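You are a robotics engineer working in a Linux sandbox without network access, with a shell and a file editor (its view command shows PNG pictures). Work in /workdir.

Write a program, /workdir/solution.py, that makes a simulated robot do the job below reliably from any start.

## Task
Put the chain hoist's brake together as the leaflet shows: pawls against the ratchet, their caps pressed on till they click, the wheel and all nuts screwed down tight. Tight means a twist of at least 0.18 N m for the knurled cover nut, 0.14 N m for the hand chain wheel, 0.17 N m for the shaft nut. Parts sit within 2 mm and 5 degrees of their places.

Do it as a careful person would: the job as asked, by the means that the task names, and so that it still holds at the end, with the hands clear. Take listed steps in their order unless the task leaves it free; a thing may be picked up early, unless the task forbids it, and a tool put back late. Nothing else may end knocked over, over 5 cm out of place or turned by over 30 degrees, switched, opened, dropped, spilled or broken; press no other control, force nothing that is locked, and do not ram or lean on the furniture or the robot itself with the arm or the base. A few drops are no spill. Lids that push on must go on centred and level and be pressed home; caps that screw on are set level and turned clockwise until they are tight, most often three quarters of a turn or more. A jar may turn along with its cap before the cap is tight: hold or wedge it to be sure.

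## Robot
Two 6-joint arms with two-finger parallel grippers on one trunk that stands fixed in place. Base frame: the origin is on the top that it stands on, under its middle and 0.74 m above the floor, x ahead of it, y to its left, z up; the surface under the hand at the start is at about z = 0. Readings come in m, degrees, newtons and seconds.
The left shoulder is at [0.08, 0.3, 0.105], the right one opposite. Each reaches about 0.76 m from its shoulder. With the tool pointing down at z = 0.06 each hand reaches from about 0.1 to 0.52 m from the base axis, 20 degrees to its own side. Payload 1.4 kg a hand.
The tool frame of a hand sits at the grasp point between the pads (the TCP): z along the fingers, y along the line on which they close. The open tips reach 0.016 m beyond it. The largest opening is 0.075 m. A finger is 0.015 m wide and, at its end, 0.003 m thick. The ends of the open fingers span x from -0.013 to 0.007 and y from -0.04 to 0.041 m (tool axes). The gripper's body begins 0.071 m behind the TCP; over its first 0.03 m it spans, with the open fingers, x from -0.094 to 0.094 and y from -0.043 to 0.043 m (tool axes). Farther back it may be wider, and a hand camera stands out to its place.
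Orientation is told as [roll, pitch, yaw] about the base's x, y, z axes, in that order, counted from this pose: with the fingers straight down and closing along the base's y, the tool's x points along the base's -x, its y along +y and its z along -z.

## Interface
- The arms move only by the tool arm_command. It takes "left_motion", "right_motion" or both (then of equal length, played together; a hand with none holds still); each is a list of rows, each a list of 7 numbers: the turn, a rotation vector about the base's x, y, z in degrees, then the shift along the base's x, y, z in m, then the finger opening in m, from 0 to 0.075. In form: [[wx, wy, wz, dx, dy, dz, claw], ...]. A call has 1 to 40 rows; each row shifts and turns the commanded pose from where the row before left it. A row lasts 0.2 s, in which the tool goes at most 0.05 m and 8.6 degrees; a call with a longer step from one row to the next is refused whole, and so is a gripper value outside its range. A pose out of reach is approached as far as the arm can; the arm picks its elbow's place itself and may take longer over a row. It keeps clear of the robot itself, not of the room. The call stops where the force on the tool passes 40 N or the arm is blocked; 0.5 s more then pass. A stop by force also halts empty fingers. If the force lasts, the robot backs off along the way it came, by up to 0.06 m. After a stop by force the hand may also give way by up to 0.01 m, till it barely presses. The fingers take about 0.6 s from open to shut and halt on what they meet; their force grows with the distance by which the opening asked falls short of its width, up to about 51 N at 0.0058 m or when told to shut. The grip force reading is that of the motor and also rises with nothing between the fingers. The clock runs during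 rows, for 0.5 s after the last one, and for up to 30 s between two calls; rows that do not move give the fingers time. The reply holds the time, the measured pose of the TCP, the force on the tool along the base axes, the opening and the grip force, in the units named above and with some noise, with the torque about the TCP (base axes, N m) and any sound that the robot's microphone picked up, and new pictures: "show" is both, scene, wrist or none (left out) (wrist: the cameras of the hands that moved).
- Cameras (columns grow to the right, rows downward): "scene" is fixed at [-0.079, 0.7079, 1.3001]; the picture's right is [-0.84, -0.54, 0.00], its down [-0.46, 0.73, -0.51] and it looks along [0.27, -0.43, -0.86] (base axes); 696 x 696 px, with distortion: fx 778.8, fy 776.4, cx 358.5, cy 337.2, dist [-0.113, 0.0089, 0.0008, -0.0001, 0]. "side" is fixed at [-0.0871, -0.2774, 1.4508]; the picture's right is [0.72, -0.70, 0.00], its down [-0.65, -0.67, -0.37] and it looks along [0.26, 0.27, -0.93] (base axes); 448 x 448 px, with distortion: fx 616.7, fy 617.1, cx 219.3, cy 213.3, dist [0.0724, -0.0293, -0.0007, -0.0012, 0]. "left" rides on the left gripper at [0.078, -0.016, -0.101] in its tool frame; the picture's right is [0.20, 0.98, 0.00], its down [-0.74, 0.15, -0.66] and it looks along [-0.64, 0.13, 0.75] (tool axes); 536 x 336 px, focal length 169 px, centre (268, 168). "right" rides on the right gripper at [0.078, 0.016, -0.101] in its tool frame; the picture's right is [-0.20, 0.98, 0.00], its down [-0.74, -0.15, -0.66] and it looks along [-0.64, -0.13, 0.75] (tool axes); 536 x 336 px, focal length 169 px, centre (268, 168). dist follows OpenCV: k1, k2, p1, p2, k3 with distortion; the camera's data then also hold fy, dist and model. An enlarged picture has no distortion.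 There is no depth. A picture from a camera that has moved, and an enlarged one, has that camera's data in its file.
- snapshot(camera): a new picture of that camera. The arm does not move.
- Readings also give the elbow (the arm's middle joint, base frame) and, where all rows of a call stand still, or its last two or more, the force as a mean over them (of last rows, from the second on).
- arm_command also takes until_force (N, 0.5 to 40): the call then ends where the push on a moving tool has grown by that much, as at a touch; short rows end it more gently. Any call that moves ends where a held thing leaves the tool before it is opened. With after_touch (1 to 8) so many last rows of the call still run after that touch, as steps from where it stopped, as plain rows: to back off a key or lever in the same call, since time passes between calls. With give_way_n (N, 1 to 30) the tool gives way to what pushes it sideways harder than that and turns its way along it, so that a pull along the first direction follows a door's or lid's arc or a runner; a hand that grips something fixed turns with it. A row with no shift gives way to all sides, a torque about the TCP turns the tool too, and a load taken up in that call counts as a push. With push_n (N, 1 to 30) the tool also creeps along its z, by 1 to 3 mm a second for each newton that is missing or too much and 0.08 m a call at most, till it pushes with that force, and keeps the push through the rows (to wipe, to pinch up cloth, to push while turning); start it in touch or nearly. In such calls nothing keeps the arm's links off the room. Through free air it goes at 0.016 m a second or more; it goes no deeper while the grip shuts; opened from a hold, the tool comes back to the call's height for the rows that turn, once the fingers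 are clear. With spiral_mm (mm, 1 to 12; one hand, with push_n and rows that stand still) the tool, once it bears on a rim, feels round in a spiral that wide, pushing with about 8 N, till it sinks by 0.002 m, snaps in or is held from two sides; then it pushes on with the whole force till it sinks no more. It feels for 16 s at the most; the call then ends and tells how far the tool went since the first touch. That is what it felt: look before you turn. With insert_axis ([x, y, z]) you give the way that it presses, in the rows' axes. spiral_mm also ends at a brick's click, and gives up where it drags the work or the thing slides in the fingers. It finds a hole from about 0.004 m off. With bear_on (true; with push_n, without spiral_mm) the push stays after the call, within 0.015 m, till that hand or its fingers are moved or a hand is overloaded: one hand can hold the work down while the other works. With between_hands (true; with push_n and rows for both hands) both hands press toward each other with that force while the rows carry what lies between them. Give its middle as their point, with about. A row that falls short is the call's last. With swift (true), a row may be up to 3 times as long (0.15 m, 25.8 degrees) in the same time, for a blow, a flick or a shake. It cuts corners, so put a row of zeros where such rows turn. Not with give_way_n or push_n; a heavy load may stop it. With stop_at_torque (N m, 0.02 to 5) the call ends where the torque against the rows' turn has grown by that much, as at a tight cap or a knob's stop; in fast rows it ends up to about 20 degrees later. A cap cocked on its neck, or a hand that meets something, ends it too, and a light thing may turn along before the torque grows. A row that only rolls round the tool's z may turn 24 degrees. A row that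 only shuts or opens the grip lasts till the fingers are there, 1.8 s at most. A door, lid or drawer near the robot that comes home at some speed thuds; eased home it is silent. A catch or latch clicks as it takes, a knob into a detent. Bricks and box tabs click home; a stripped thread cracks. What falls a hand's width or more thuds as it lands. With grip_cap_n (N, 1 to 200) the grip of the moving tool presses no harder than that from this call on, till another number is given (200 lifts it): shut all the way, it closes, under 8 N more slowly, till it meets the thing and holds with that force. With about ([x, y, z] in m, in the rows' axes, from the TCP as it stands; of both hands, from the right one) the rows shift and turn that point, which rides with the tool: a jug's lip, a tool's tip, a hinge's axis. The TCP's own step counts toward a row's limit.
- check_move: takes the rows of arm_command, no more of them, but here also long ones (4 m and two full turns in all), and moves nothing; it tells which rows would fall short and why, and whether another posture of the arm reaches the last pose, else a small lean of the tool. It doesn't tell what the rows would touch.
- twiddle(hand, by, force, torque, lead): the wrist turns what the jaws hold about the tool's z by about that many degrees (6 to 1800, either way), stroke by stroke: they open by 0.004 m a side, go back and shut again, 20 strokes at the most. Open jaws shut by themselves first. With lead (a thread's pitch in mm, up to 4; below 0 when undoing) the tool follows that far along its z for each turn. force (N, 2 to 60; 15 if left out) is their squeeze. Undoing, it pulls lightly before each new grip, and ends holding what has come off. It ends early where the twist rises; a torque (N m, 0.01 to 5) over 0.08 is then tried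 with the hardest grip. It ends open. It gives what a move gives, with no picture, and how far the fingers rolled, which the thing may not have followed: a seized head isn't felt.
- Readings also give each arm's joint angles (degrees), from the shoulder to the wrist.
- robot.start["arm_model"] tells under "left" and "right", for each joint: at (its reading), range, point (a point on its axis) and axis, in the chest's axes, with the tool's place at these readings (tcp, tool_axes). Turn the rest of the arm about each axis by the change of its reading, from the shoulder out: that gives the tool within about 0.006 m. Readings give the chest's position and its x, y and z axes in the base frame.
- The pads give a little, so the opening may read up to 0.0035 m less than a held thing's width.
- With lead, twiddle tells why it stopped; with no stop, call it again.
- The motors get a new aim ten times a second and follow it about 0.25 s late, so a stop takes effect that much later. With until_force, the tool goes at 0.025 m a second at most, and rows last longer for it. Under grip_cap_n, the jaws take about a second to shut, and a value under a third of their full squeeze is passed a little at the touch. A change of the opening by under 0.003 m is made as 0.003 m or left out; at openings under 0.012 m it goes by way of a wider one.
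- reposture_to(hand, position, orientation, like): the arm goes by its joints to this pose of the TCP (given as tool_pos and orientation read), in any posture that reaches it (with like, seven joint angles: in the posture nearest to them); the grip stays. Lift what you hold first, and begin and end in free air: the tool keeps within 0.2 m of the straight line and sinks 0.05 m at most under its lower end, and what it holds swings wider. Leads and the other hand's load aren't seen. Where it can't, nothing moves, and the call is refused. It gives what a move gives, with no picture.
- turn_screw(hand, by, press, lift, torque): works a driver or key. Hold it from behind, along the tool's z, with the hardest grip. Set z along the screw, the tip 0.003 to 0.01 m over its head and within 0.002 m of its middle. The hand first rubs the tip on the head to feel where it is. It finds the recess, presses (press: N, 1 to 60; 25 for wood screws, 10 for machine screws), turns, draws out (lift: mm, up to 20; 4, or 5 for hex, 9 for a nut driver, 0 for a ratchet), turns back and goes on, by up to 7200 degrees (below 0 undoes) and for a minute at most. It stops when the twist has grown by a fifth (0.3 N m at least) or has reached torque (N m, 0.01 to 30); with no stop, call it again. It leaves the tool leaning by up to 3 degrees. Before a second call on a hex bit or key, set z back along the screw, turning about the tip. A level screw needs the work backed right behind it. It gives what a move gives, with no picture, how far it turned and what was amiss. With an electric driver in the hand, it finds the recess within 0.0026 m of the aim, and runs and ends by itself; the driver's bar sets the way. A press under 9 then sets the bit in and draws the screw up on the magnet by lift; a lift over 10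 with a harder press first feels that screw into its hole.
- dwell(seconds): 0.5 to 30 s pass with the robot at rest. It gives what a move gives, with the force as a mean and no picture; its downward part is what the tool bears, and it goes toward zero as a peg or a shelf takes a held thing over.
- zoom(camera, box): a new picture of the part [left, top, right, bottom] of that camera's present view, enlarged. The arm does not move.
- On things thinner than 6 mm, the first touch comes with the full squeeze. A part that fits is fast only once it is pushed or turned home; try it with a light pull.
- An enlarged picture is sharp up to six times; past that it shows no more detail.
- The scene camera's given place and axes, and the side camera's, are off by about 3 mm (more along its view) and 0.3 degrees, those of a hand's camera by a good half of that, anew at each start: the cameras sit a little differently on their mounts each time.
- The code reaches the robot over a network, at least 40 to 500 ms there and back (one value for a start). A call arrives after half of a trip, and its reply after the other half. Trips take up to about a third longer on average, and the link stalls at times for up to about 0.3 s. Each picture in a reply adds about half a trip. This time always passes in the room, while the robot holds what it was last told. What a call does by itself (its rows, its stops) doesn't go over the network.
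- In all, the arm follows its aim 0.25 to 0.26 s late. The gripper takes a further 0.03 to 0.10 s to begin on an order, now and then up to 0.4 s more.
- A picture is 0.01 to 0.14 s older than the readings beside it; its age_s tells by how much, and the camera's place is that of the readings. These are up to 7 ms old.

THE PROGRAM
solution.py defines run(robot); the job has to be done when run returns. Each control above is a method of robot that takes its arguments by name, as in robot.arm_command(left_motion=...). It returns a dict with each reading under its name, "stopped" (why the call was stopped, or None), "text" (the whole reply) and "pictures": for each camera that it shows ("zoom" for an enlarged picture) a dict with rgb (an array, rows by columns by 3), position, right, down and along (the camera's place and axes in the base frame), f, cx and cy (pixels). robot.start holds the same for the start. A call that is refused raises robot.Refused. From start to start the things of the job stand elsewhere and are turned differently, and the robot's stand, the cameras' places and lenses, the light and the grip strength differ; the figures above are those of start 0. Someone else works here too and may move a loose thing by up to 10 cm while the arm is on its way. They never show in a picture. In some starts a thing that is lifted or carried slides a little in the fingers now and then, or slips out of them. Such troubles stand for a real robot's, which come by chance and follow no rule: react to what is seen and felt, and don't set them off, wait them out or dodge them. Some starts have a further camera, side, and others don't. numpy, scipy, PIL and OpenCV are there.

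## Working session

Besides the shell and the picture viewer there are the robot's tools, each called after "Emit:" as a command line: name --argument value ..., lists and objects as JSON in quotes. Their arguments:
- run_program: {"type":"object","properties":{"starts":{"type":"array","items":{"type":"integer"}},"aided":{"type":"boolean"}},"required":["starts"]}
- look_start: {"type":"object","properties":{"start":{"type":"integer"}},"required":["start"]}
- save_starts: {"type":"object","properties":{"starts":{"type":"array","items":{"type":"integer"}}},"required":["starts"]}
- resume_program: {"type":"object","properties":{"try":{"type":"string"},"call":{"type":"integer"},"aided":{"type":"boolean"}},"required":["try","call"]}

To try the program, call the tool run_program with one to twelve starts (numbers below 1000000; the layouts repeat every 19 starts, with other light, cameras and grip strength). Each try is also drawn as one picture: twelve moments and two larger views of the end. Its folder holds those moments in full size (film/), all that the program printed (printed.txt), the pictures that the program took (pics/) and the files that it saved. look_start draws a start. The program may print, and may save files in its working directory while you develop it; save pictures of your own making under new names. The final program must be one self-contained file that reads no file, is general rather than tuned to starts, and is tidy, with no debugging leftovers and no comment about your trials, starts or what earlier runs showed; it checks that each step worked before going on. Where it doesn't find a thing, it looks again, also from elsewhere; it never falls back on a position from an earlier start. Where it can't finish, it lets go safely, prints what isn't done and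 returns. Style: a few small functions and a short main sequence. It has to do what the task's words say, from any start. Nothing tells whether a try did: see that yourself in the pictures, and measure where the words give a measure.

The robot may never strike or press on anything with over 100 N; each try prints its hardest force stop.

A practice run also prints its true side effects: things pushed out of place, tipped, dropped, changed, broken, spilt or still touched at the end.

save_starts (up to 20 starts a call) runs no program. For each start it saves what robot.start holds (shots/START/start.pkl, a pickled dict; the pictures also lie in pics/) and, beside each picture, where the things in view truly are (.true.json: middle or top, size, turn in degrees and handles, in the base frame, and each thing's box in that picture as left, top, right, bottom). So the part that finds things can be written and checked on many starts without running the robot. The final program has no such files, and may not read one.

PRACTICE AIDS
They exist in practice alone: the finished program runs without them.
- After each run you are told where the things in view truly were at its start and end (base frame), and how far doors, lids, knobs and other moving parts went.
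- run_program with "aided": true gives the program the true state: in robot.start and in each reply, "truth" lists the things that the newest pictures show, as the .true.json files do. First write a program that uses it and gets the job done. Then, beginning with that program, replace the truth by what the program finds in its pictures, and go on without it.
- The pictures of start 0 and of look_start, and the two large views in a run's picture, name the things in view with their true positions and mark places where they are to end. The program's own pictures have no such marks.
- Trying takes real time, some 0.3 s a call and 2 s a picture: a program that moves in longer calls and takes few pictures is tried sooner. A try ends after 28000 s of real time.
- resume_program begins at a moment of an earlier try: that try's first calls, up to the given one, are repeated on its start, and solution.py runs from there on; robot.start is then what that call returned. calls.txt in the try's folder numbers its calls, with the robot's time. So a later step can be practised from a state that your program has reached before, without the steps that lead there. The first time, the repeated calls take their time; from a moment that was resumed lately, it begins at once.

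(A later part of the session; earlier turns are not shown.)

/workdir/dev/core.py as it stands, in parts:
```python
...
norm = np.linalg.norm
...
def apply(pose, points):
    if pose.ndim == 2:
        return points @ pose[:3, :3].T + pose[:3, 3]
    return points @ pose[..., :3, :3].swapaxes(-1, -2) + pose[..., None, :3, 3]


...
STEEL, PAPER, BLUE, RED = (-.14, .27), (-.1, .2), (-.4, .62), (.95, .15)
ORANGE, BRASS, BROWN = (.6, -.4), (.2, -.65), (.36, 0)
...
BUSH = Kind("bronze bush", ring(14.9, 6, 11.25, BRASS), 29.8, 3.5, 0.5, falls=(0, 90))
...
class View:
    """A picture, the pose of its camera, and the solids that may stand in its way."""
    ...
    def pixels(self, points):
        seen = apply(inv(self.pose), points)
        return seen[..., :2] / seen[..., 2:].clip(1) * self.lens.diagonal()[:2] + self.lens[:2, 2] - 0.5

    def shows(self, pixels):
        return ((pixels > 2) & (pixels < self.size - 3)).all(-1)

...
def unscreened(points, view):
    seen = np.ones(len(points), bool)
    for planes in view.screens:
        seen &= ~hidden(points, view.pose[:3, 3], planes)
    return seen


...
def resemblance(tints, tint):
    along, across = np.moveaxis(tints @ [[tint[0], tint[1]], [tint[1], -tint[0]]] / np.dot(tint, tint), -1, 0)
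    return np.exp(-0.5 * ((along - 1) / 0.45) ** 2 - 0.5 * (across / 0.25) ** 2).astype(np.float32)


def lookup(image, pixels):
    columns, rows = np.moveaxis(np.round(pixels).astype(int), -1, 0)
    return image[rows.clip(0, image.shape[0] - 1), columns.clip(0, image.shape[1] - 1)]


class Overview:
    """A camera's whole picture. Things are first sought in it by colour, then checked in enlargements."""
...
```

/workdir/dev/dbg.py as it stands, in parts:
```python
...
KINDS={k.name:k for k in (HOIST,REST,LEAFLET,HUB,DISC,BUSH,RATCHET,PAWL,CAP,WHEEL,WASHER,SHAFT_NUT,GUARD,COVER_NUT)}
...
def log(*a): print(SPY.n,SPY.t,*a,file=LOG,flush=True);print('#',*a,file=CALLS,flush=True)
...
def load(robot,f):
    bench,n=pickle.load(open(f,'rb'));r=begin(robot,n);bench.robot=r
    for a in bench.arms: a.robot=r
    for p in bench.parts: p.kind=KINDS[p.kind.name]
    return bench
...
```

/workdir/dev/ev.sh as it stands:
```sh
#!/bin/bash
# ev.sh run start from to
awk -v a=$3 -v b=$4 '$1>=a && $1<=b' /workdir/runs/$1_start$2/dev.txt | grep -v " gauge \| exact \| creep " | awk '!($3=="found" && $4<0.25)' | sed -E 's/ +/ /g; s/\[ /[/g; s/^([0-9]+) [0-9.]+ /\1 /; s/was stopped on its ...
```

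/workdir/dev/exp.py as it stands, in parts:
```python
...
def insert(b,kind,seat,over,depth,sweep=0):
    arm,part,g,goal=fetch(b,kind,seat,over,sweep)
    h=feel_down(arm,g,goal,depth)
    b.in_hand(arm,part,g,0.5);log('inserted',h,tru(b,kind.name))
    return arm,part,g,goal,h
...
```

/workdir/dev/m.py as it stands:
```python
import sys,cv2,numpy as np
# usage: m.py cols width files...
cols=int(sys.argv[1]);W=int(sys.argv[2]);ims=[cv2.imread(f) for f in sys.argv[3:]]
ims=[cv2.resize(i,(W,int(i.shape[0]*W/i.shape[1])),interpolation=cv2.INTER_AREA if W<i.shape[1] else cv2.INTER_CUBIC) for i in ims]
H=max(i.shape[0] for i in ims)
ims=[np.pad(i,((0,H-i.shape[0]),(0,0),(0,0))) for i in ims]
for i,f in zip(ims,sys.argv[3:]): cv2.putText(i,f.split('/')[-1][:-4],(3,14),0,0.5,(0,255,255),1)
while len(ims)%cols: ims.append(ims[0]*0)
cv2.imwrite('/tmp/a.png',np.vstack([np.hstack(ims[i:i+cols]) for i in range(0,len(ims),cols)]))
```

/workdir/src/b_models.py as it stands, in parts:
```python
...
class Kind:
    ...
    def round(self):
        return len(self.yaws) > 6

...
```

```bash
cd /workdir; cat > dev/t40.py <<'E'
import sys;sys.path.insert(0,'/workdir/dev')
from dbg import *
import glob,json,collections
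def pic(run,side):
    j=json.load(open(f'{run}/pics/000_{side}.json'));j['rgb']=cv2.imread(f'{run}/pics/000_{side}.png')[...,::-1].copy();return j
def which(model):
    for k in KINDS.values():
        if isinstance(k,Kind) and abs(k.model[0].radius-model[0].radius)<.4 and abs(k.model[0].top-model[0].top)<.3 and len(k.model[0].corners)==len(model[0].corners): return k
out=[]
for run in sorted(glob.glob('runs/03[1-9]_start*')):
    tab={}
    for side in ('left','right'):
        p=pic(run,side);o=Overview(None,side,p,None,[]);tab[side]=o.table
    for f in sorted(glob.glob(run+'/tr/*.pkl')):
        if not f.endswith(('sight.pkl','held.pkl','inspect.pkl')): continue
        try: what,(p,pose,scr),model,found,guess,mo,side,tool=pickle.load(open(f,'rb'))
        except Exception as e: continue
        k=which(model)
        if k is None or found.score<0.3: continue
        v=View(p,pose,scr)
        s=[s for s in k.model if s.tint][-1]
        face=s.face.copy()
        if k is BUSH: face[:,:2]*=13.1/11.2
        face[:,2]=(s.top+s.bottom)/2 if s.top-s.bottom<8.5 else s.top-4
        pts=apply(found.pose,face);px=v.pixels(pts);ok=unscreened(pts,v)&v.shows(px)
        if ok.sum()<1: continue
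        rgb=lookup(v.image,px[ok]);out.append((f,k.name,found.score,tab[side],rgb))
pickle.dump(out,open('/tmp/col.pkl','wb'));print(len(out))
E
OMP_NUM_THREADS=1 timeout 570 python3 dev/t40.py; cat runs/037_start1/pics/000_left.json | head -c 400
```

```text
2141
{"position": [0.3184, 0.2813, 0.2345], "right": [-0.2083, 0.9781, -0.0024], "down": [0.7391, 0.1589, 0.6546], "along": [0.6406, 0.1346, -0.756], "f": 169.3, "cx": 268.0, "cy": 168.0, "age_s": 0.12}
```

```bash
cd /workdir; cat > dev/t41.py <<'E'
import sys;sys.path.insert(0,'/workdir/dev')
from dbg import *
out=pickle.load(open('/tmp/col.pkl','rb'))
for name in sorted({o[1] for o in out}):
    k=KINDS[name];tint=[s for s in k.model if s.tint][-1].tint
    R=[]
    for f,n,sc,tab,rgb in out:
        if n!=name or sc<0.55 or '039_' in f or '038_' in f: continue
        l=np.log(rgb+8);t=l[:,::2]-l[:,1:2]-tab
        R.append([*np.median(t,0),resemblance(t,tint).mean(),np.median(rgb.mean(1))])
    R=np.array(R);print(f'{name:18s}',len(R),tint,'r',np.percentile(R[:,0],[2,50,98]),'b',np.percentile(R[:,1],[2,50,98]),'res',np.percentile(R[:,2],[0,2,10,50]),'lum',np.percentile(R[:,3],[2,50,98]).round())
print(np.array(sorted({tuple(o[3].round(2)) for o in out})).T)
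E
OMP_NUM_THREADS=1 python3 dev/t41.py
```

```text
brake hub          118 (-0.14, 0.27) r [-0.28 -0.07  0.04] b [0.09 0.2  0.47] res [0.16 0.18 0.31 0.47] lum [ 46.  81. 126.]
bronze bush        120 (0.2, -0.65) r [0.07 0.29 0.41] b [-1.17 -0.9  -0.69] res [0.23 0.27 0.32 0.49] lum [ 41.  70. 142.]
check washer       67 (-0.14, 0.27) r [-0.23 -0.02  0.15] b [-0.04  0.16  0.44] res [0.   0.01 0.04 0.38] lum [ 44.  91. 185.]
friction disc      229 (0.36, 0) r [0.16 0.3  0.4 ] b [-0.07  0.04  0.18] res [0.06 0.14 0.29 0.62] lum [  9.  37. 107.]
hand chain wheel   139 (-0.14, 0.27) r [-0.23 -0.15 -0.08] b [0.24 0.29 0.36] res [0.32 0.55 0.69 0.8 ] lum [ 25.  76. 134.]
knurled cover nut  112 (0.2, -0.65) r [0.14 0.31 0.4 ] b [-1.1  -0.86 -0.42] res [0.26 0.27 0.33 0.46] lum [31. 54. 81.]
pawl               362 (-0.4, 0.62) r [-0.61 -0.36  0.06] b [0.37 0.61 0.88] res [0.08 0.36 0.53 0.78] lum [11. 32. 69.]
pawl cap           241 (0.95, 0.15) r [0.61 0.89 1.37] b [0.02 0.12 0.28] res [0.37 0.49 0.58 0.73] lum [ 11.  34. 107.]
ratchet ring       114 (-0.14, 0.27) r [-0.22 -0.08  0.02] b [0.08 0.22 0.39] res [0.11 0.2  0.36 0.63] lum [10. 25. 46.]
shaft nut          63 (-0.14, 0.27) r [-0.25 -0.05  0.03] b [0.02 0.17 0.5 ] res [0.07 0.11 0.28 0.48] lum [ 41.  74. 222.]
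wheel guard        60 (0.6, -0.4) r [0.36 0.62 0.75] b [-0.71 -0.37  0.06] res [0.21 0.22 0.36 0.59] lum [ 28.  65. 118.]
[[ 0.07  0.11  0.11  0.13  0.14  0.14  0.14  0.15  0.15  0.16  0.16  0.16  0.16  0.16  0.17  0.17  0.17  0.18  0.18  0.18  0.18  0.19  0.19  0.19  0.21  0.22  0.22
   0.22  0.27  0.28]
 [-0.17 -0.27 -0.26 -0.25 -0.35 -0.31 -0.18 -0.32 -0.27 -0.36 -0.29 -0.26 -0.25 -0.24 -0.38 -0.36 -0.35 -0.37 -0.36 -0.35 -0.34 -0.38 -0.32 -0.27 -0.31 -0.41 -0.39
  -0.35 -0.38 -0.36]]
```

```bash
cd /workdir; cat > dev/t42.py <<'E'
import sys;sys.path.insert(0,'/workdir/dev')
from dbg import *
out=pickle.load(open('/tmp/col.pkl','rb'))
def res2(tints,tint):
    size=norm(tint);along,across=np.moveaxis(tints@[[tint[0],tint[1]],[tint[1],-tint[0]]]/size,-1,0)
    return np.exp(-0.5*((along-size)/(0.4*size))**2-0.5*(across/(0.05+0.15*size))**2)
NEW={STEEL:(-.1,.24),BRASS:(.27,-.8),BROWN:(.32,.03)}
for f,n,sc,tab,rgb in out:
    if ('039_start13' in f or '039_start1/' in f) and n=='bronze bush' or '039_start10' in f and n=='pawl' and int(f.split('/')[-1][:4])>500 or '039_start8/tr/068' in f:
        k=KINDS[n];tint=[s for s in k.model if s.tint][-1].tint
        l=np.log(rgb+8);t=l[:,::2]-l[:,1:2]-tab
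        print(f[9:-4],round(sc,2),np.median(t,0),round(resemblance(t,tint).mean(),2),round(res2(t,NEW.get(tint,tint)).mean(),2))
for name in sorted({o[1] for o in out}):
    k=KINDS[name];tint=[s for s in k.model if s.tint][-1].tint;R=[]
    for f,n,sc,tab,rgb in out:
        if n!=name or sc<0.55 or '039_' in f or '038_' in f: continue
        l=np.log(rgb+8);t=l[:,::2]-l[:,1:2]-tab;R.append(res2(t,NEW.get(tint,tint)).mean())
    print(name,np.percentile(R,[0,2,10,50]))
E
OMP_NUM_THREADS=1 python3 dev/t42.py
```

```text
start1/tr/0145_sight 0.77 [ 0.17 -0.74] 0.66 0.67
start1/tr/0151_sight 0.78 [ 0.25 -0.75] 0.62 0.69
start1/tr/0157_held 0.78 [ 0.35 -1.05] 0.4 0.6
start1/tr/0169_inspect 0.79 [ 0.33 -0.71] 0.46 0.46
start1/tr/0170_inspect 0.76 [ 0.33 -0.77] 0.48 0.47
start1/tr/0173_sight 0.8 [ 0.35 -0.73] 0.47 0.48
start1/tr/0179_sight 0.8 [ 0.3  -0.86] 0.49 0.58
start1/tr/0185_held 0.84 [ 0.39 -1.14] 0.28 0.46
start1/tr/0197_inspect 0.73 [ 0.32 -0.95] 0.44 0.61
start1/tr/0198_inspect 0.75 [ 0.29 -0.85] 0.56 0.67
start1/tr/0201_sight 0.76 [ 0.27 -0.88] 0.66 0.82
start1/tr/0205_sight 0.77 [ 0.21 -0.73] 0.74 0.73
start1/tr/0222_inspect 0.82 [ 0.28 -0.7 ] 0.72 0.75
start1/tr/0223_inspect 0.81 [ 0.28 -0.74] 0.7 0.79
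start1/tr/0226_sight 0.72 [ 0.23 -0.81] 0.84 0.91
start1/tr/0232_sight 0.78 [ 0.21 -0.73] 0.75 0.76
start1/tr/0238_held 0.8 [ 0.31 -1.09] 0.5 0.72
start1/tr/0248_sight 0.41 [0.23 0.08] 0.03 0.02
start1/tr/0275_sight 0.38 [0.26 0.05] 0.03 0.02
start1/tr/0278_sight 0.3 [0.25 0.09] 0.02 0.01
start1/tr/0283_inspect 0.74 [ 0.28 -0.86] 0.51 0.61
start1/tr/0284_inspect 0.77 [ 0.31 -0.85] 0.46 0.58
start1/tr/0287_sight 0.75 [ 0.31 -0.65] 0.44 0.44
start1/tr/0291_sight 0.77 [ 0.45 -0.75] 0.35 0.49
start1/tr/0309_sight 0.35 [0.27 0.05] 0.03 0.02
start1/tr/0321_inspect 0.71 [ 0.17 -0.13] 0.2 0.11
start1/tr/0322_inspect 0.69 [ 0.16 -0.14] 0.22 0.13
start1/tr/0325_sight 0.65 [ 0.13 -0.13] 0.2 0.11
start1/tr/0343_inspect 0.72 [ 0.15 -0.13] 0.2 0.11
start1/tr/0344_inspect 0.7 [ 0.15 -0.13] 0.19 0.11
start1/tr/0347_sight 0.63 [0.05 0.  ] 0.09 0.05
start10/tr/0509_sight 0.49 [-0.18  0.18] 0.32 0.23
start10/tr/0534_sight 0.43 [ 0.21 -0.15] 0.09 0.05
start10/tr/0557_sight 0.36 [-0.17  0.26] 0.28 0.23
start10/tr/0565_inspect 0.81 [-0.41  0.63] 0.92 0.9
start10/tr/0566_inspect 0.83 [-0.41  0.61] 0.91 0.89
start10/tr/0570_sight 0.77 [-0.53  0.64] 0.82 0.78
start10/tr/0576_sight 0.8 [-0.49  0.59] 0.84 0.8
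start10/tr/0582_held 0.75 [-0.47  0.59] 0.84 0.8
start10/tr/0592_sight 0.36 [ 0.27 -0.05] 0.21 0.17
start10/tr/0595_sight 0.34 [ 0.45 -0.16] 0.15 0.12
start10/tr/0600_inspect 0.57 [-0.3   0.36] 0.69 0.62
start10/tr/0601_inspect 0.48 [-0.17  0.23] 0.4 0.31
start10/tr/0614_inspect 0.38 [-0.05  0.05] 0.13 0.08
start10/tr/0615_inspect 0.48 [-0.06  0.03] 0.11 0.06
start13/tr/0142_sight 0.73 [ 0.38 -1.05] 0.41 0.61
start13/tr/0146_sight 0.77 [ 0.41 -0.98] 0.41 0.6
start13/tr/0152_held 0.75 [ 0.4  -0.95] 0.42 0.67
start13/tr/0164_inspect 0.48 [ 0.15 -0.  ] 0.08 0.05
start13/tr/0165_inspect 0.68 [0.05 0.06] 0.07 0.03
start13/tr/0178_inspect 0.68 [ 0.21 -0.1 ] 0.15 0.09
start13/tr/0179_inspect 0.71 [0.05 0.08] 0.06 0.03
start13/tr/0192_inspect 0.68 [ 0.18 -0.08] 0.14 0.08
start13/tr/0193_inspect 0.69 [ 0.18 -0.08] 0.14 0.08
start13/tr/0208_inspect 0.68 [0.02 0.02] 0.07 0.04
start13/tr/0209_inspect 0.72 [0.03 0.07] 0.07 0.04
start13/tr/0212_sight 0.66 [0.03 0.1 ] 0.04 0.02
start13/tr/0218_sight 0.32 [0.04 0.09] 0.04 0.02
start13/tr/0228_inspect 0.7 [ 0.17 -0.06] 0.13 0.07
start13/tr/0229_inspect 0.68 [ 0.17 -0.08] 0.14 0.08
start13/tr/0232_sight 0.7 [ 0.27 -0.39] 0.53 0.39
start13/tr/0238_sight 0.51 [ 0.27 -0.41] 0.57 0.43
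start13/tr/0254_inspect 0.51 [ 0.02 -0.04] 0.11 0.06
start13/tr/0255_inspect 0.54 [ 0.01 -0.03] 0.11 0.06
start8/tr/0687_inspect 0.7 [ 0.5  -0.09] 0.0 0.0
start8/tr/0688_inspect 0.65 [ 0.45 -0.12] 0.0 0.0
brake hub [0.02 0.04 0.17 0.46]
bronze bush [0.34 0.4  0.46 0.65]
check washer [0.   0.01 0.03 0.38]
friction disc [0.13 0.24 0.38 0.65]
hand chain wheel [0.12 0.33 0.49 0.66]
knurled cover nut [0.32 0.41 0.47 0.64]
pawl [0.05 0.31 0.49 0.74]
pawl cap [0.3  0.39 0.49 0.67]
ratchet ring [0.09 0.21 0.35 0.65]
shaft nut [0.05 0.09 0.24 0.46]
wheel guard [0.16 0.16 0.29 0.53]
```

```bash
cd /workdir; cat > dev/t42.py <<'E'
import sys;sys.path.insert(0,'/workdir/dev')
from dbg import *
out=pickle.load(open('/tmp/col.pkl','rb'))
def res2(tints,tint):
    return np.exp(-0.5*np.square(norm(tints-tint,axis=-1)/(0.11+0.17*norm(tint))))
NEW={STEEL:(-.1,.24),BRASS:(.27,-.85),BROWN:(.32,.03)}
F=[]
for f,n,sc,tab,rgb in out:
    if ('039_start13' in f or '039_start1/' in f) and n=='bronze bush' or '039_start10' in f and n=='pawl' and int(f.split('/')[-1][:4])>500 or '039_start8/tr/068' in f:
        k=KINDS[n];tint=[s for s in k.model if s.tint][-1].tint
        l=np.log(rgb+8);t=l[:,::2]-l[:,1:2]-tab
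        F.append(f"{f[14:-4].replace('/tr/0','.')[:8]}:{res2(t,NEW.get(tint,tint)).mean():.2f}")
print(*F)
for name in sorted({o[1] for o in out}):
    k=KINDS[name];tint=[s for s in k.model if s.tint][-1].tint;R=[];N=[]
    for f,n,sc,tab,rgb in out:
        if n!=name or sc<0.5 or '039_' in f or '038_' in f: continue
        l=np.log(rgb+8);t=l[:,::2]-l[:,1:2]-tab;R.append(res2(t,NEW.get(tint,tint)).mean());N.append(f)
    print(name,np.percentile(R,[0,2,10,50]),[N[i][5:-4] for i in np.argsort(R)[:2]])
E
OMP_NUM_THREADS=1 python3 dev/t42.py
```

```text
1.145_si:0.67 1.151_si:0.67 1.157_he:0.57 1.169_in:0.44 1.170_in:0.46 1.173_si:0.52 1.179_si:0.56 1.185_he:0.43 1.197_in:0.65 1.198_in:0.69 1.201_si:0.84 1.205_si:0.70 1.222_in:0.72 1.223_in:0.82 1.226_si:0.91 1.232_si:0.72 1.238_he:0.73 1.248_si:0.00 1.275_si:0.00 1.278_si:0.00 1.283_in:0.66 1.284_in:0.64 1.287_si:0.44 1.291_si:0.56 1.309_si:0.00 1.321_in:0.02 1.322_in:0.02 1.325_si:0.02 1.343_in:0.02 1.344_in:0.02 1.347_si:0.00 10.509_s:0.11 10.534_s:0.02 10.557_s:0.14 10.565_i:0.87 10.566_i:0.85 10.570_s:0.84 10.576_s:0.88 10.582_h:0.83 10.592_s:0.11 10.595_s:0.08 10.600_i:0.50 10.601_i:0.17 10.614_i:0.02 10.615_i:0.01 13.142_s:0.60 13.146_s:0.59 13.152_h:0.66 13.164_i:0.01 13.165_i:0.00 13.178_i:0.02 13.179_i:0.00 13.192_i:0.01 13.193_i:0.01 13.208_i:0.00 13.209_i:0.00 13.212_s:0.00 13.218_s:0.00 13.228_i:0.01 13.229_i:0.01 13.232_s:0.22 13.238_s:0.25 13.254_i:0.01 13.255_i:0.00 8.687_in:0.00 8.688_in:0.00
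brake hub [0.15 0.21 0.36 0.64] ['037_start1/tr/0045_sight', '036_start1/tr/0047_sight']
bronze bush [0.36 0.38 0.47 0.66] ['037_start2/tr/0138_sight', '037_start4/tr/0181_sight']
check washer [0.03 0.1  0.21 0.63] ['031_start13/tr/0768_sight', '031_start13/tr/0774_held']
friction disc [0.39 0.48 0.61 0.83] ['036_start3/tr/0108_held', '031_start10/tr/0109_held']
hand chain wheel [0.4  0.58 0.71 0.83] ['031_start5/tr/0577_held', '031_start5/tr/0562_sight']
knurled cover nut [0.22 0.32 0.4  0.62] ['036_start18/tr/0836_held', '031_start13/tr/1083_held']
pawl [0.05 0.31 0.46 0.7 ] ['036_start7/tr/0495_sight', '036_start7/tr/0491_sight']
pawl cap [0.21 0.29 0.45 0.64] ['036_start0/tr/0473_held', '036_start7/tr/0429_held']
ratchet ring [0.34 0.48 0.57 0.82] ['031_start13/tr/0190_held', '036_start18/tr/0186_sight']
shaft nut [0.2  0.27 0.41 0.65] ['036_start7/tr/0661_held', '036_start18/tr/0673_sight']
wheel guard [0.16 0.16 0.35 0.54] ['037_start2/tr/0741_held', '037_start1/tr/0815_held']
```

```bash
cd /workdir; grep -l "def zoom" dev/*.py; ls shots | wc -l; ls dev | tr '\n' ' '; for f in $(grep -l "def zoom" dev/*.py | tail -2); do echo "== $f"; cat $f | cut -c1-220; done
```

```text
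dev/cal.py
dev/sv.py
dev/util.py
19
__pycache__ ba.py ba2.py build.py cal.py core.py dbg.py dev.txt dev_scan.py driver.py driver_aided.py ev.sh exp.py h19.pkl h19.py inject.py kin.py kin0.py m.py rep.py slips.py sub.py sv.py t1.py t10.py t11.py t12.py t13.py t14.py t15.py t16.py t17.py t18.py t19.py t2.py t20.py t21.py t22.py t23.py t24.py t25.py t26.py t27.py t3.py t30.py t31.py t32.py t4.py t40.py t41.py t42.py t5.py t6.py t7.py t8.py t9.py util.py vis.py == dev/sv.py
import sys;sys.path.insert(0,'/workdir/dev')
from dbg import *
import glob
SS=[0,1,2,3,4,5,7,10,11,13,16,18]
def load_survey(s):
    if s in (1,4):
        w,t,tr=pickle.load(open(f'/workdir/runs/028_start{s}/tiles.pkl','rb'));o=dict(scene=(w,t),truth=tr,wrist=[])
    else: o=pickle.load(open(glob.glob(f'/workdir/runs/0[23][09]_start{s}/survey.pkl')[-1],'rb'))
    groups=[[View(t) for t in o['scene'][1]]]+[[View(t,c,sc) for t in T] for T,c,sc in o['wrist']]
    return groups,o['truth'],o
def pano(views,box=None,f=None):
    """stitches tiles of one camera into one picture dict; box in normalised coordinates"""
    f=f or views[0].lens[0,0]
    if box is None:
        c=np.array([(k*v.size-v.lens[:2,2])/v.lens.diagonal()[:2] for v in views for k in (0,1)]);box=[*c.min(0),*c.max(0)]
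    W,H=int((box[2]-box[0])*f),int((box[3]-box[1])*f);cx,cy=-box[0]*f,-box[1]*f
    n=np.stack(np.meshgrid((np.arange(W)+.5-cx)/f,(np.arange(H)+.5-cy)/f),-1);im=np.zeros((H,W,3),np.float32);w=np.zeros((H,W),np.float32)
    for v in views:
        px=n*v.lens.diagonal()[:2]+v.lens[:2,2]-.5;d=np.minimum(px,v.size-1-px).min(-1).clip(0).astype(np.float32)
        if d.any():
            k=v.lens[0,0]/f;src=v.rgb.astype(np.float32);src=cv2.GaussianBlur(src,(0,0),0.5*k) if k>1.2 else src
            im+=sample(src,px)*d[...,None];w+=d
    return dict(rgb=(im/w.clip(1e-6)[...,None]).astype(np.uint8),f=f,cx=cx,cy=cy)
def crop(views,point,radius,px=500):
    s=apply(inv(views[0].pose),np.array(point,float)[:3]);c=s[:2]/s[2];h=radius/s[2]
    return View(pano(views,[*c-h,*c+h],px/2/h),views[0].pose)
class Fake:
    def __init__(s,views,whole): s.views=views;s.w=whole;s.n=0
    def zoom(s,camera,box):
        s.n+=1;w=s.w;K=np.array([[w['f'],0,w['cx']],[0,w.get('fy',w['f']),w['cy']],[0,0,1]])
        n=cv2.undistortPoints(np.array(box,float).reshape(2,1,2),K,np.array(w.get('dist',[0.]*5))).reshape(4)
        return {'pictures':{'zoom':pano(s.views,n,min(w['rgb'].shape[1]/(n[2]-n[0]),s.views[0].lens[0,0]))}}
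def overviews(s):
    groups,tr,o=load_survey(s);rb=Rb(s);arms=[Arm(rb,x) for x in ('left','right')]
    for a in arms: a.motors=a.motors_for(shift(90,630*a.outward,140)@turn('z',85*a.outward)@DOWN)
    sc=[x.planes for x in ROBOT];w=o['scene'][0]
    O=[Overview(Fake(groups[0],w),'scene',w,None,sc+arms[0].bulk()+arms[1].bulk())]
    for i,g in enumerate(groups[1:]):
        w=pano(g,[-268/169,-168/169,268/169,168/169],169)
        O.append(Overview(Fake(g,w),'w',w,g[0].pose,sc+g[0].screens+arms[i//2].bulk()))
    return O,tr
== dev/util.py
import numpy as np, pickle, cv2
from kin import *
np.set_printoptions(precision=4,suppress=True,linewidth=170)
def proj(p,P):
    d=np.array(P)-p['position']; x=d@p['right']/(d@p['along']); y=d@p['down']/(d@p['along'])
    if 'dist' in p:
        r2=x*x+y*y;k=1+p['dist'][0]*r2+p['dist'][1]*r2*r2
    else: k=1
    return p['cx']+p['f']*x*k,p['cy']+p.get('fy',p['f'])*y*k
class Log:
    def __init__(s,robot):
        s.robot=robot;s.last=robot.start;s.log=[('start',{},robot.start)];s.start=robot.start;s.Refused=robot.Refused
    def __getattr__(s,name):
        def f(**k):
            r=getattr(s.robot,name)(**k)
            s.log.append((name,k,r))
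            if 'left_tool_pos' in r: s.last=r
            return r
        return f
    def save(s): pickle.dump(s.log,open('log.pkl','wb'))
def rows_to(side,T0,T1,w,step=0.03,deg=7,joint=True):
    if joint:
        q0,q1=ik(side,T0),ik(side,T1)
        n=1
        while True:
            Ts=[fk(side,q0+(q1-q0)*t) for t in np.linspace(0,1,n+1)]
            rows=[[*Rot.from_matrix(b[:3,:3]@a[:3,:3].T).as_rotvec(degrees=True),*(b[:3,3]-a[:3,3]),w] for a,b in zip(Ts,Ts[1:])]
            if max(max(np.linalg.norm(r[:3])/deg,np.linalg.norm(r[3:6])/step) for r in rows)<=1: return rows
            n+=1
    rv=Rot.from_matrix(T1[:3,:3]@T0[:3,:3].T).as_rotvec(degrees=True);d=T1[:3,3]-T0[:3,3]
    n=int(max(1,np.ceil(max(np.linalg.norm(rv)/deg,np.linalg.norm(d)/step))))
    return [[*(rv/n),*(d/n),w]]*n
def go(R,side,T,w=0.075,**k):
    rows=rows_to(side,read_pose(R.last,side),T,w)
    for i in range(0,len(rows),40):
        r=R.arm_command(**{side+'_motion':rows[i:i+40]},**k)
    return r
def zoomat(R,cam,p,P,rad):
    u,v=proj(p,P); H,W=p['rgb'].shape[:2]
    h=max(H/12,rad*p['f']/np.linalg.norm(np.array(P)-p['position'])); h=min(h,H/2); w=h*W/H
    u=np.clip(u,w,W-w);v=np.clip(v,h,H-h)
    return R.zoom(camera=cam,box=[int(u-w),int(v-h),int(u+w),int(v+h)])['pictures']['zoom']
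def brief(r,side):
    return f"t={r['time_s']} p={np.array(r[side+'_tool_pos'])*1000} o={r[side+'_orientation']} F={r[side+'_contact_force']} w={r[side+'_width']} g={r[side+'_finger_force']} {r['stopped']}"
```

```bash
cd /workdir; awk '$1>=276 && $1<=292 || ($1>=521 && $1<=528)' runs/039_start8/moves.txt | cut -c1-260; dev/ev.sh 039 1 240 305 170
```

```text
276 367.5 l 5 [0.1, 0.0, 0.2, -0.4, 0.3, -19.9] 64.0 {} -> [346.9, 163.0, 39.7] F [-0.5, 1.1, 3.1] M [0.04, 0.06, -0.05] w 64.0 0.0 
277 369.1 l 1 [0.0, 0.0, 0.0, 0.0, 0.0, 0.0] 0.0 {} -> [349.5, 163.8, 40.3] F [-2.7, 3.4, 2.3] M [0.01, 0.04, -0.03] w 49.9 54.3 
278 370.4 l 3 [0.0, -0.0, 0.0, 0.1, 0.1, 30.0] 0.0 {} -> [347.8, 165.4, 66.6] F [0.8, 0.5, -2.7] M [0.0, -0.05, 0.02] w 49.9 53.5 
280 375.7 l 13 [18.7, 17.3, -37.3, 4.9, -258.7, 95.1] 0.0 {} -> [359.1, -95.5, 170.8] F [1.5, 1.8, 5.2] M [-0.04, 0.1, 0.01] w 49.6 52.3 
284 382.1 l 21 [5.3, 10.4, -24.2, -152.3, 508.6, -157.4] 0.0 {} -> [296.0, 361.1, 68.5] F [1.9, 1.0, 0.8] M [0.01, 0.05, 0.03] w 49.6 52.2 left hand out of reach, approached as far as the arm can: row 18 (row 18: joint 6 at its end (1 is at the shoulder); shor
288 392.6 l 37 [5.6, -17.1, 264.8, -86.5, 47.0, -54.7] 0.0 {} -> [224.6, 399.1, 30.4] F [-1.5, -1.7, -1.7] M [0.03, -0.04, 0.01] w 49.6 52.1 left hand out of reach, approached as far as the arm can: row 36 (row 36: joint 6 at its end (1 is at the shoulder); sh
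292 403.6 l 40 [-40.4, 4.9, -296.1, -44.5, -380.9, 49.1] 0.0 {} -> [181.3, 19.5, 80.0] F [-1.5, 3.1, -1.4] M [-0.03, -0.01, 0.01] w 49.6 51.8 
521 716.5 l 2 [0.0, 0.0, 0.0, -0.0, -0.0, -2.9] 0.0 {} -> [358.8, -105.4, 124.8] F [2.0, -3.7, 5.8] M [0.15, 0.0, 0.05] w 56.6 54.1 
522 717.4 l 1 [0.0, 0.0, 0.0, -0.0, -0.0, -1.1] 0.0 {} -> [359.3, -105.5, 124.3] F [-1.4, -2.0, 3.7] M [0.1, 0.0, 0.05] w 56.6 54.0 
523 734.5 l 3 [0.0, 0.0, 0.0, 0.0, 0.0, 0.0] 0.0 {'push_n': 8, 'insert_axis': [0, 0, -1], 'spiral_mm': 3.5} -> [357.6, -98.5, 116.5] F [-3.6, 0.9, 5.2] M [-0.08, -0.21, 0.05] w 56.3 53.2 the left tool went since the first touch: [-0.002, 0.0056, -0.0053]
524 735.6 l 2 [6.4, 2.2, -0.2, 1.0, -5.0, 4.8] 0.0 {} -> [358.2, -100.5, 116.6] F [-3.4, 2.7, 4.0] M [-0.09, -0.17, 0.01] w 56.3 51.8 
525 736.7 l 1 [0.0, 0.0, 0.0, 0.0, 0.0, 0.0] 64.5 {} -> [353.4, -90.6, 108.9] F [-2.9, 2.7, 0.6] M [-0.06, -0.05, 0.0] w 64.0 0.1 
526 738.2 l 3 [3.3, 1.9, 0.8, -3.9, 13.3, 31.5] 64.5 {} -> [346.5, -73.4, 137.3] F [2.6, -3.1, 1.1] M [0.02, 0.06, -0.03] w 64.3 0.0 
240 INJECTED [0.3322, 0.1855, 0.1803]
241 TROUBLE the left arm  (injected) bronze bush [([0.336, 0.184, 0.088], 7.0, 180, [0.085, 0.091])]
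248 sight left 0.41 [359.39 155.63 95.58]
248 SEAT 0.41 [-4.66 3.35 12.51 0.38 1.69 1.58]
249 REGRIP bronze bush left 2.7 tilt 25
268 TROUBLE the bronze bush is not between the fingers bronze bush [([0.336, 0.184, 0.088], 7.0, 180, [0.085, 0.091])]
275 sight left 0.38 [359.8 154.38 96.08]
275 SEAT 0.38 [-3.3 -0.76 1.1 1.89 1.1 2.08]
278 sight left 0.3 [358.43 156.16 99.25]
278 SEAT 0.30 [-2.91 -0.1 4.01 -0.36 1.21 5.25]
281 found 0.72 [333.2 196.8 84.6] bronze bush scene 0.72
283 inspect left 0.74 [332.38 191.02 88.38] 1.41
284 inspect left 0.77 [332.49 191.17 88.04] 1.33
285 FETCH bronze bush left 5.6 tilt 40 sweep 0
287 sight left 0.75 [333.94 190.92 86.74]
291 sight left 0.77 [334.38 190.68 86.19]
302 TROUBLE the bronze bush is not between the fingers bronze bush [([0.337, 0.183, 0.088], 7.0, 180, [0.085, 0.091])]
```

```bash
cd /workdir; awk '$1>=286 && $1<=303' runs/039_start1/moves.txt | cut -c1-200; python3 dev/m.py 3 440 runs/039_start1/tr/0291_sight.jpg runs/039_start1/tr/030[2-4]_TROUBLE*.jpg
```

```text
286 346.6 l 4 [0.0, -3.8, -0.6, -3.6, -6.8, -21.1] 59.8 {} -> [337.2, 197.1, 147.8] F [0.2, -0.7, 2.2] M [0.05, 0.06, -0.06] w 59.6 0.1 
288 347.8 l 2 [-0.3, -0.3, -0.1, -0.6, -1.8, -36.2] 41.8 {} -> [335.8, 194.1, 109.8] F [3.8, -0.7, 1.1] M [0.03, 0.05, -0.07] w 41.6 0.2 
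289 348.5 l 1 [-0.4, -0.1, -0.4, 0.1, 1.1, 2.0] 41.8 {} -> [335.8, 195.0, 111.3] F [1.8, -1.5, 1.1] M [0.03, -0.03, -0.02] w 41.6 0.0 
290 349.7 l 3 [0.4, 0.1, 0.4, -0.2, -1.2, -10.0] 41.8 {} -> [335.9, 193.3, 103.0] F [0.3, 0.8, 1.8] M [0.03, 0.05, -0.03] w 41.6 0.1 
292 350.7 l 1 [0.0, -0.6, -0.4, 0.7, 1.5, 9.2] 41.8 {} -> [337.6, 193.2, 110.0] F [-1.7, 0.8, -3.2] M [-0.07, -0.04, 0.03] w 41.6 0.0 
293 351.9 l 3 [0.4, 0.1, 0.4, -0.2, -1.2, -10.0] 41.8 {} -> [335.7, 193.4, 102.5] F [1.6, -0.4, 2.5] M [0.03, 0.04, -0.04] w 41.6 0.1 
294 352.6 l 1 [-0.3, -0.3, -0.6, 0.7, 2.4, 11.1] 41.8 {} -> [338.1, 194.8, 111.8] F [-0.3, -0.1, -2.5] M [-0.04, -0.09, 0.01] w 41.6 0.0 
295 353.8 l 3 [0.6, 0.2, 0.7, -0.2, -1.8, -11.2] 41.8 {} -> [336.7, 192.4, 103.2] F [0.1, -0.3, 2.8] M [0.01, 0.05, -0.08] w 41.6 0.0 
296 354.8 l 2 [-0.8, -0.4, -1.0, 0.3, 4.0, 11.9] 41.8 {} -> [339.1, 196.2, 114.0] F [-0.7, -0.2, -1.8] M [-0.02, -0.08, 0.04] w 41.6 0.0 
297 356.1 l 4 [0.8, 0.3, 0.9, -0.3, -2.5, -12.5] 41.8 {} -> [337.3, 195.7, 103.1] F [-0.2, -0.1, 2.6] M [-0.01, 0.1, -0.04] w 41.6 0.0 
298 357.1 l 2 [-1.0, -0.4, -1.2, -0.1, 2.2, 13.1] 41.8 {} -> [339.2, 197.6, 115.0] F [-0.9, 0.6, -2.5] M [-0.05, -0.03, 0.05] w 41.6 0.1 
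299 358.5 l 4 [1.0, 0.4, 1.2, -0.4, -3.2, -13.7] 41.8 {} -> [336.9, 195.9, 101.5] F [0.2, 0.5, 1.1] M [0.02, 0.08, -0.07] w 41.6 0.1 
300 359.6 l 3 [0.1, -0.0, -0.2, -0.3, -1.2, -9.3] 41.8 {} -> [337.4, 194.7, 96.7] F [-4.7, 1.3, 13.9] M [-0.41, -0.1, -0.14] w 41.4 0.0 
301 360.6 l 1 [0.0, 0.0, 0.0, 0.0, 0.0, 0.0] 0.0 {} -> [338.6, 194.8, 93.8] F [0.1, 1.0, 1.2] M [0.03, -0.04, 0.03] w 0.0 25.5 
```

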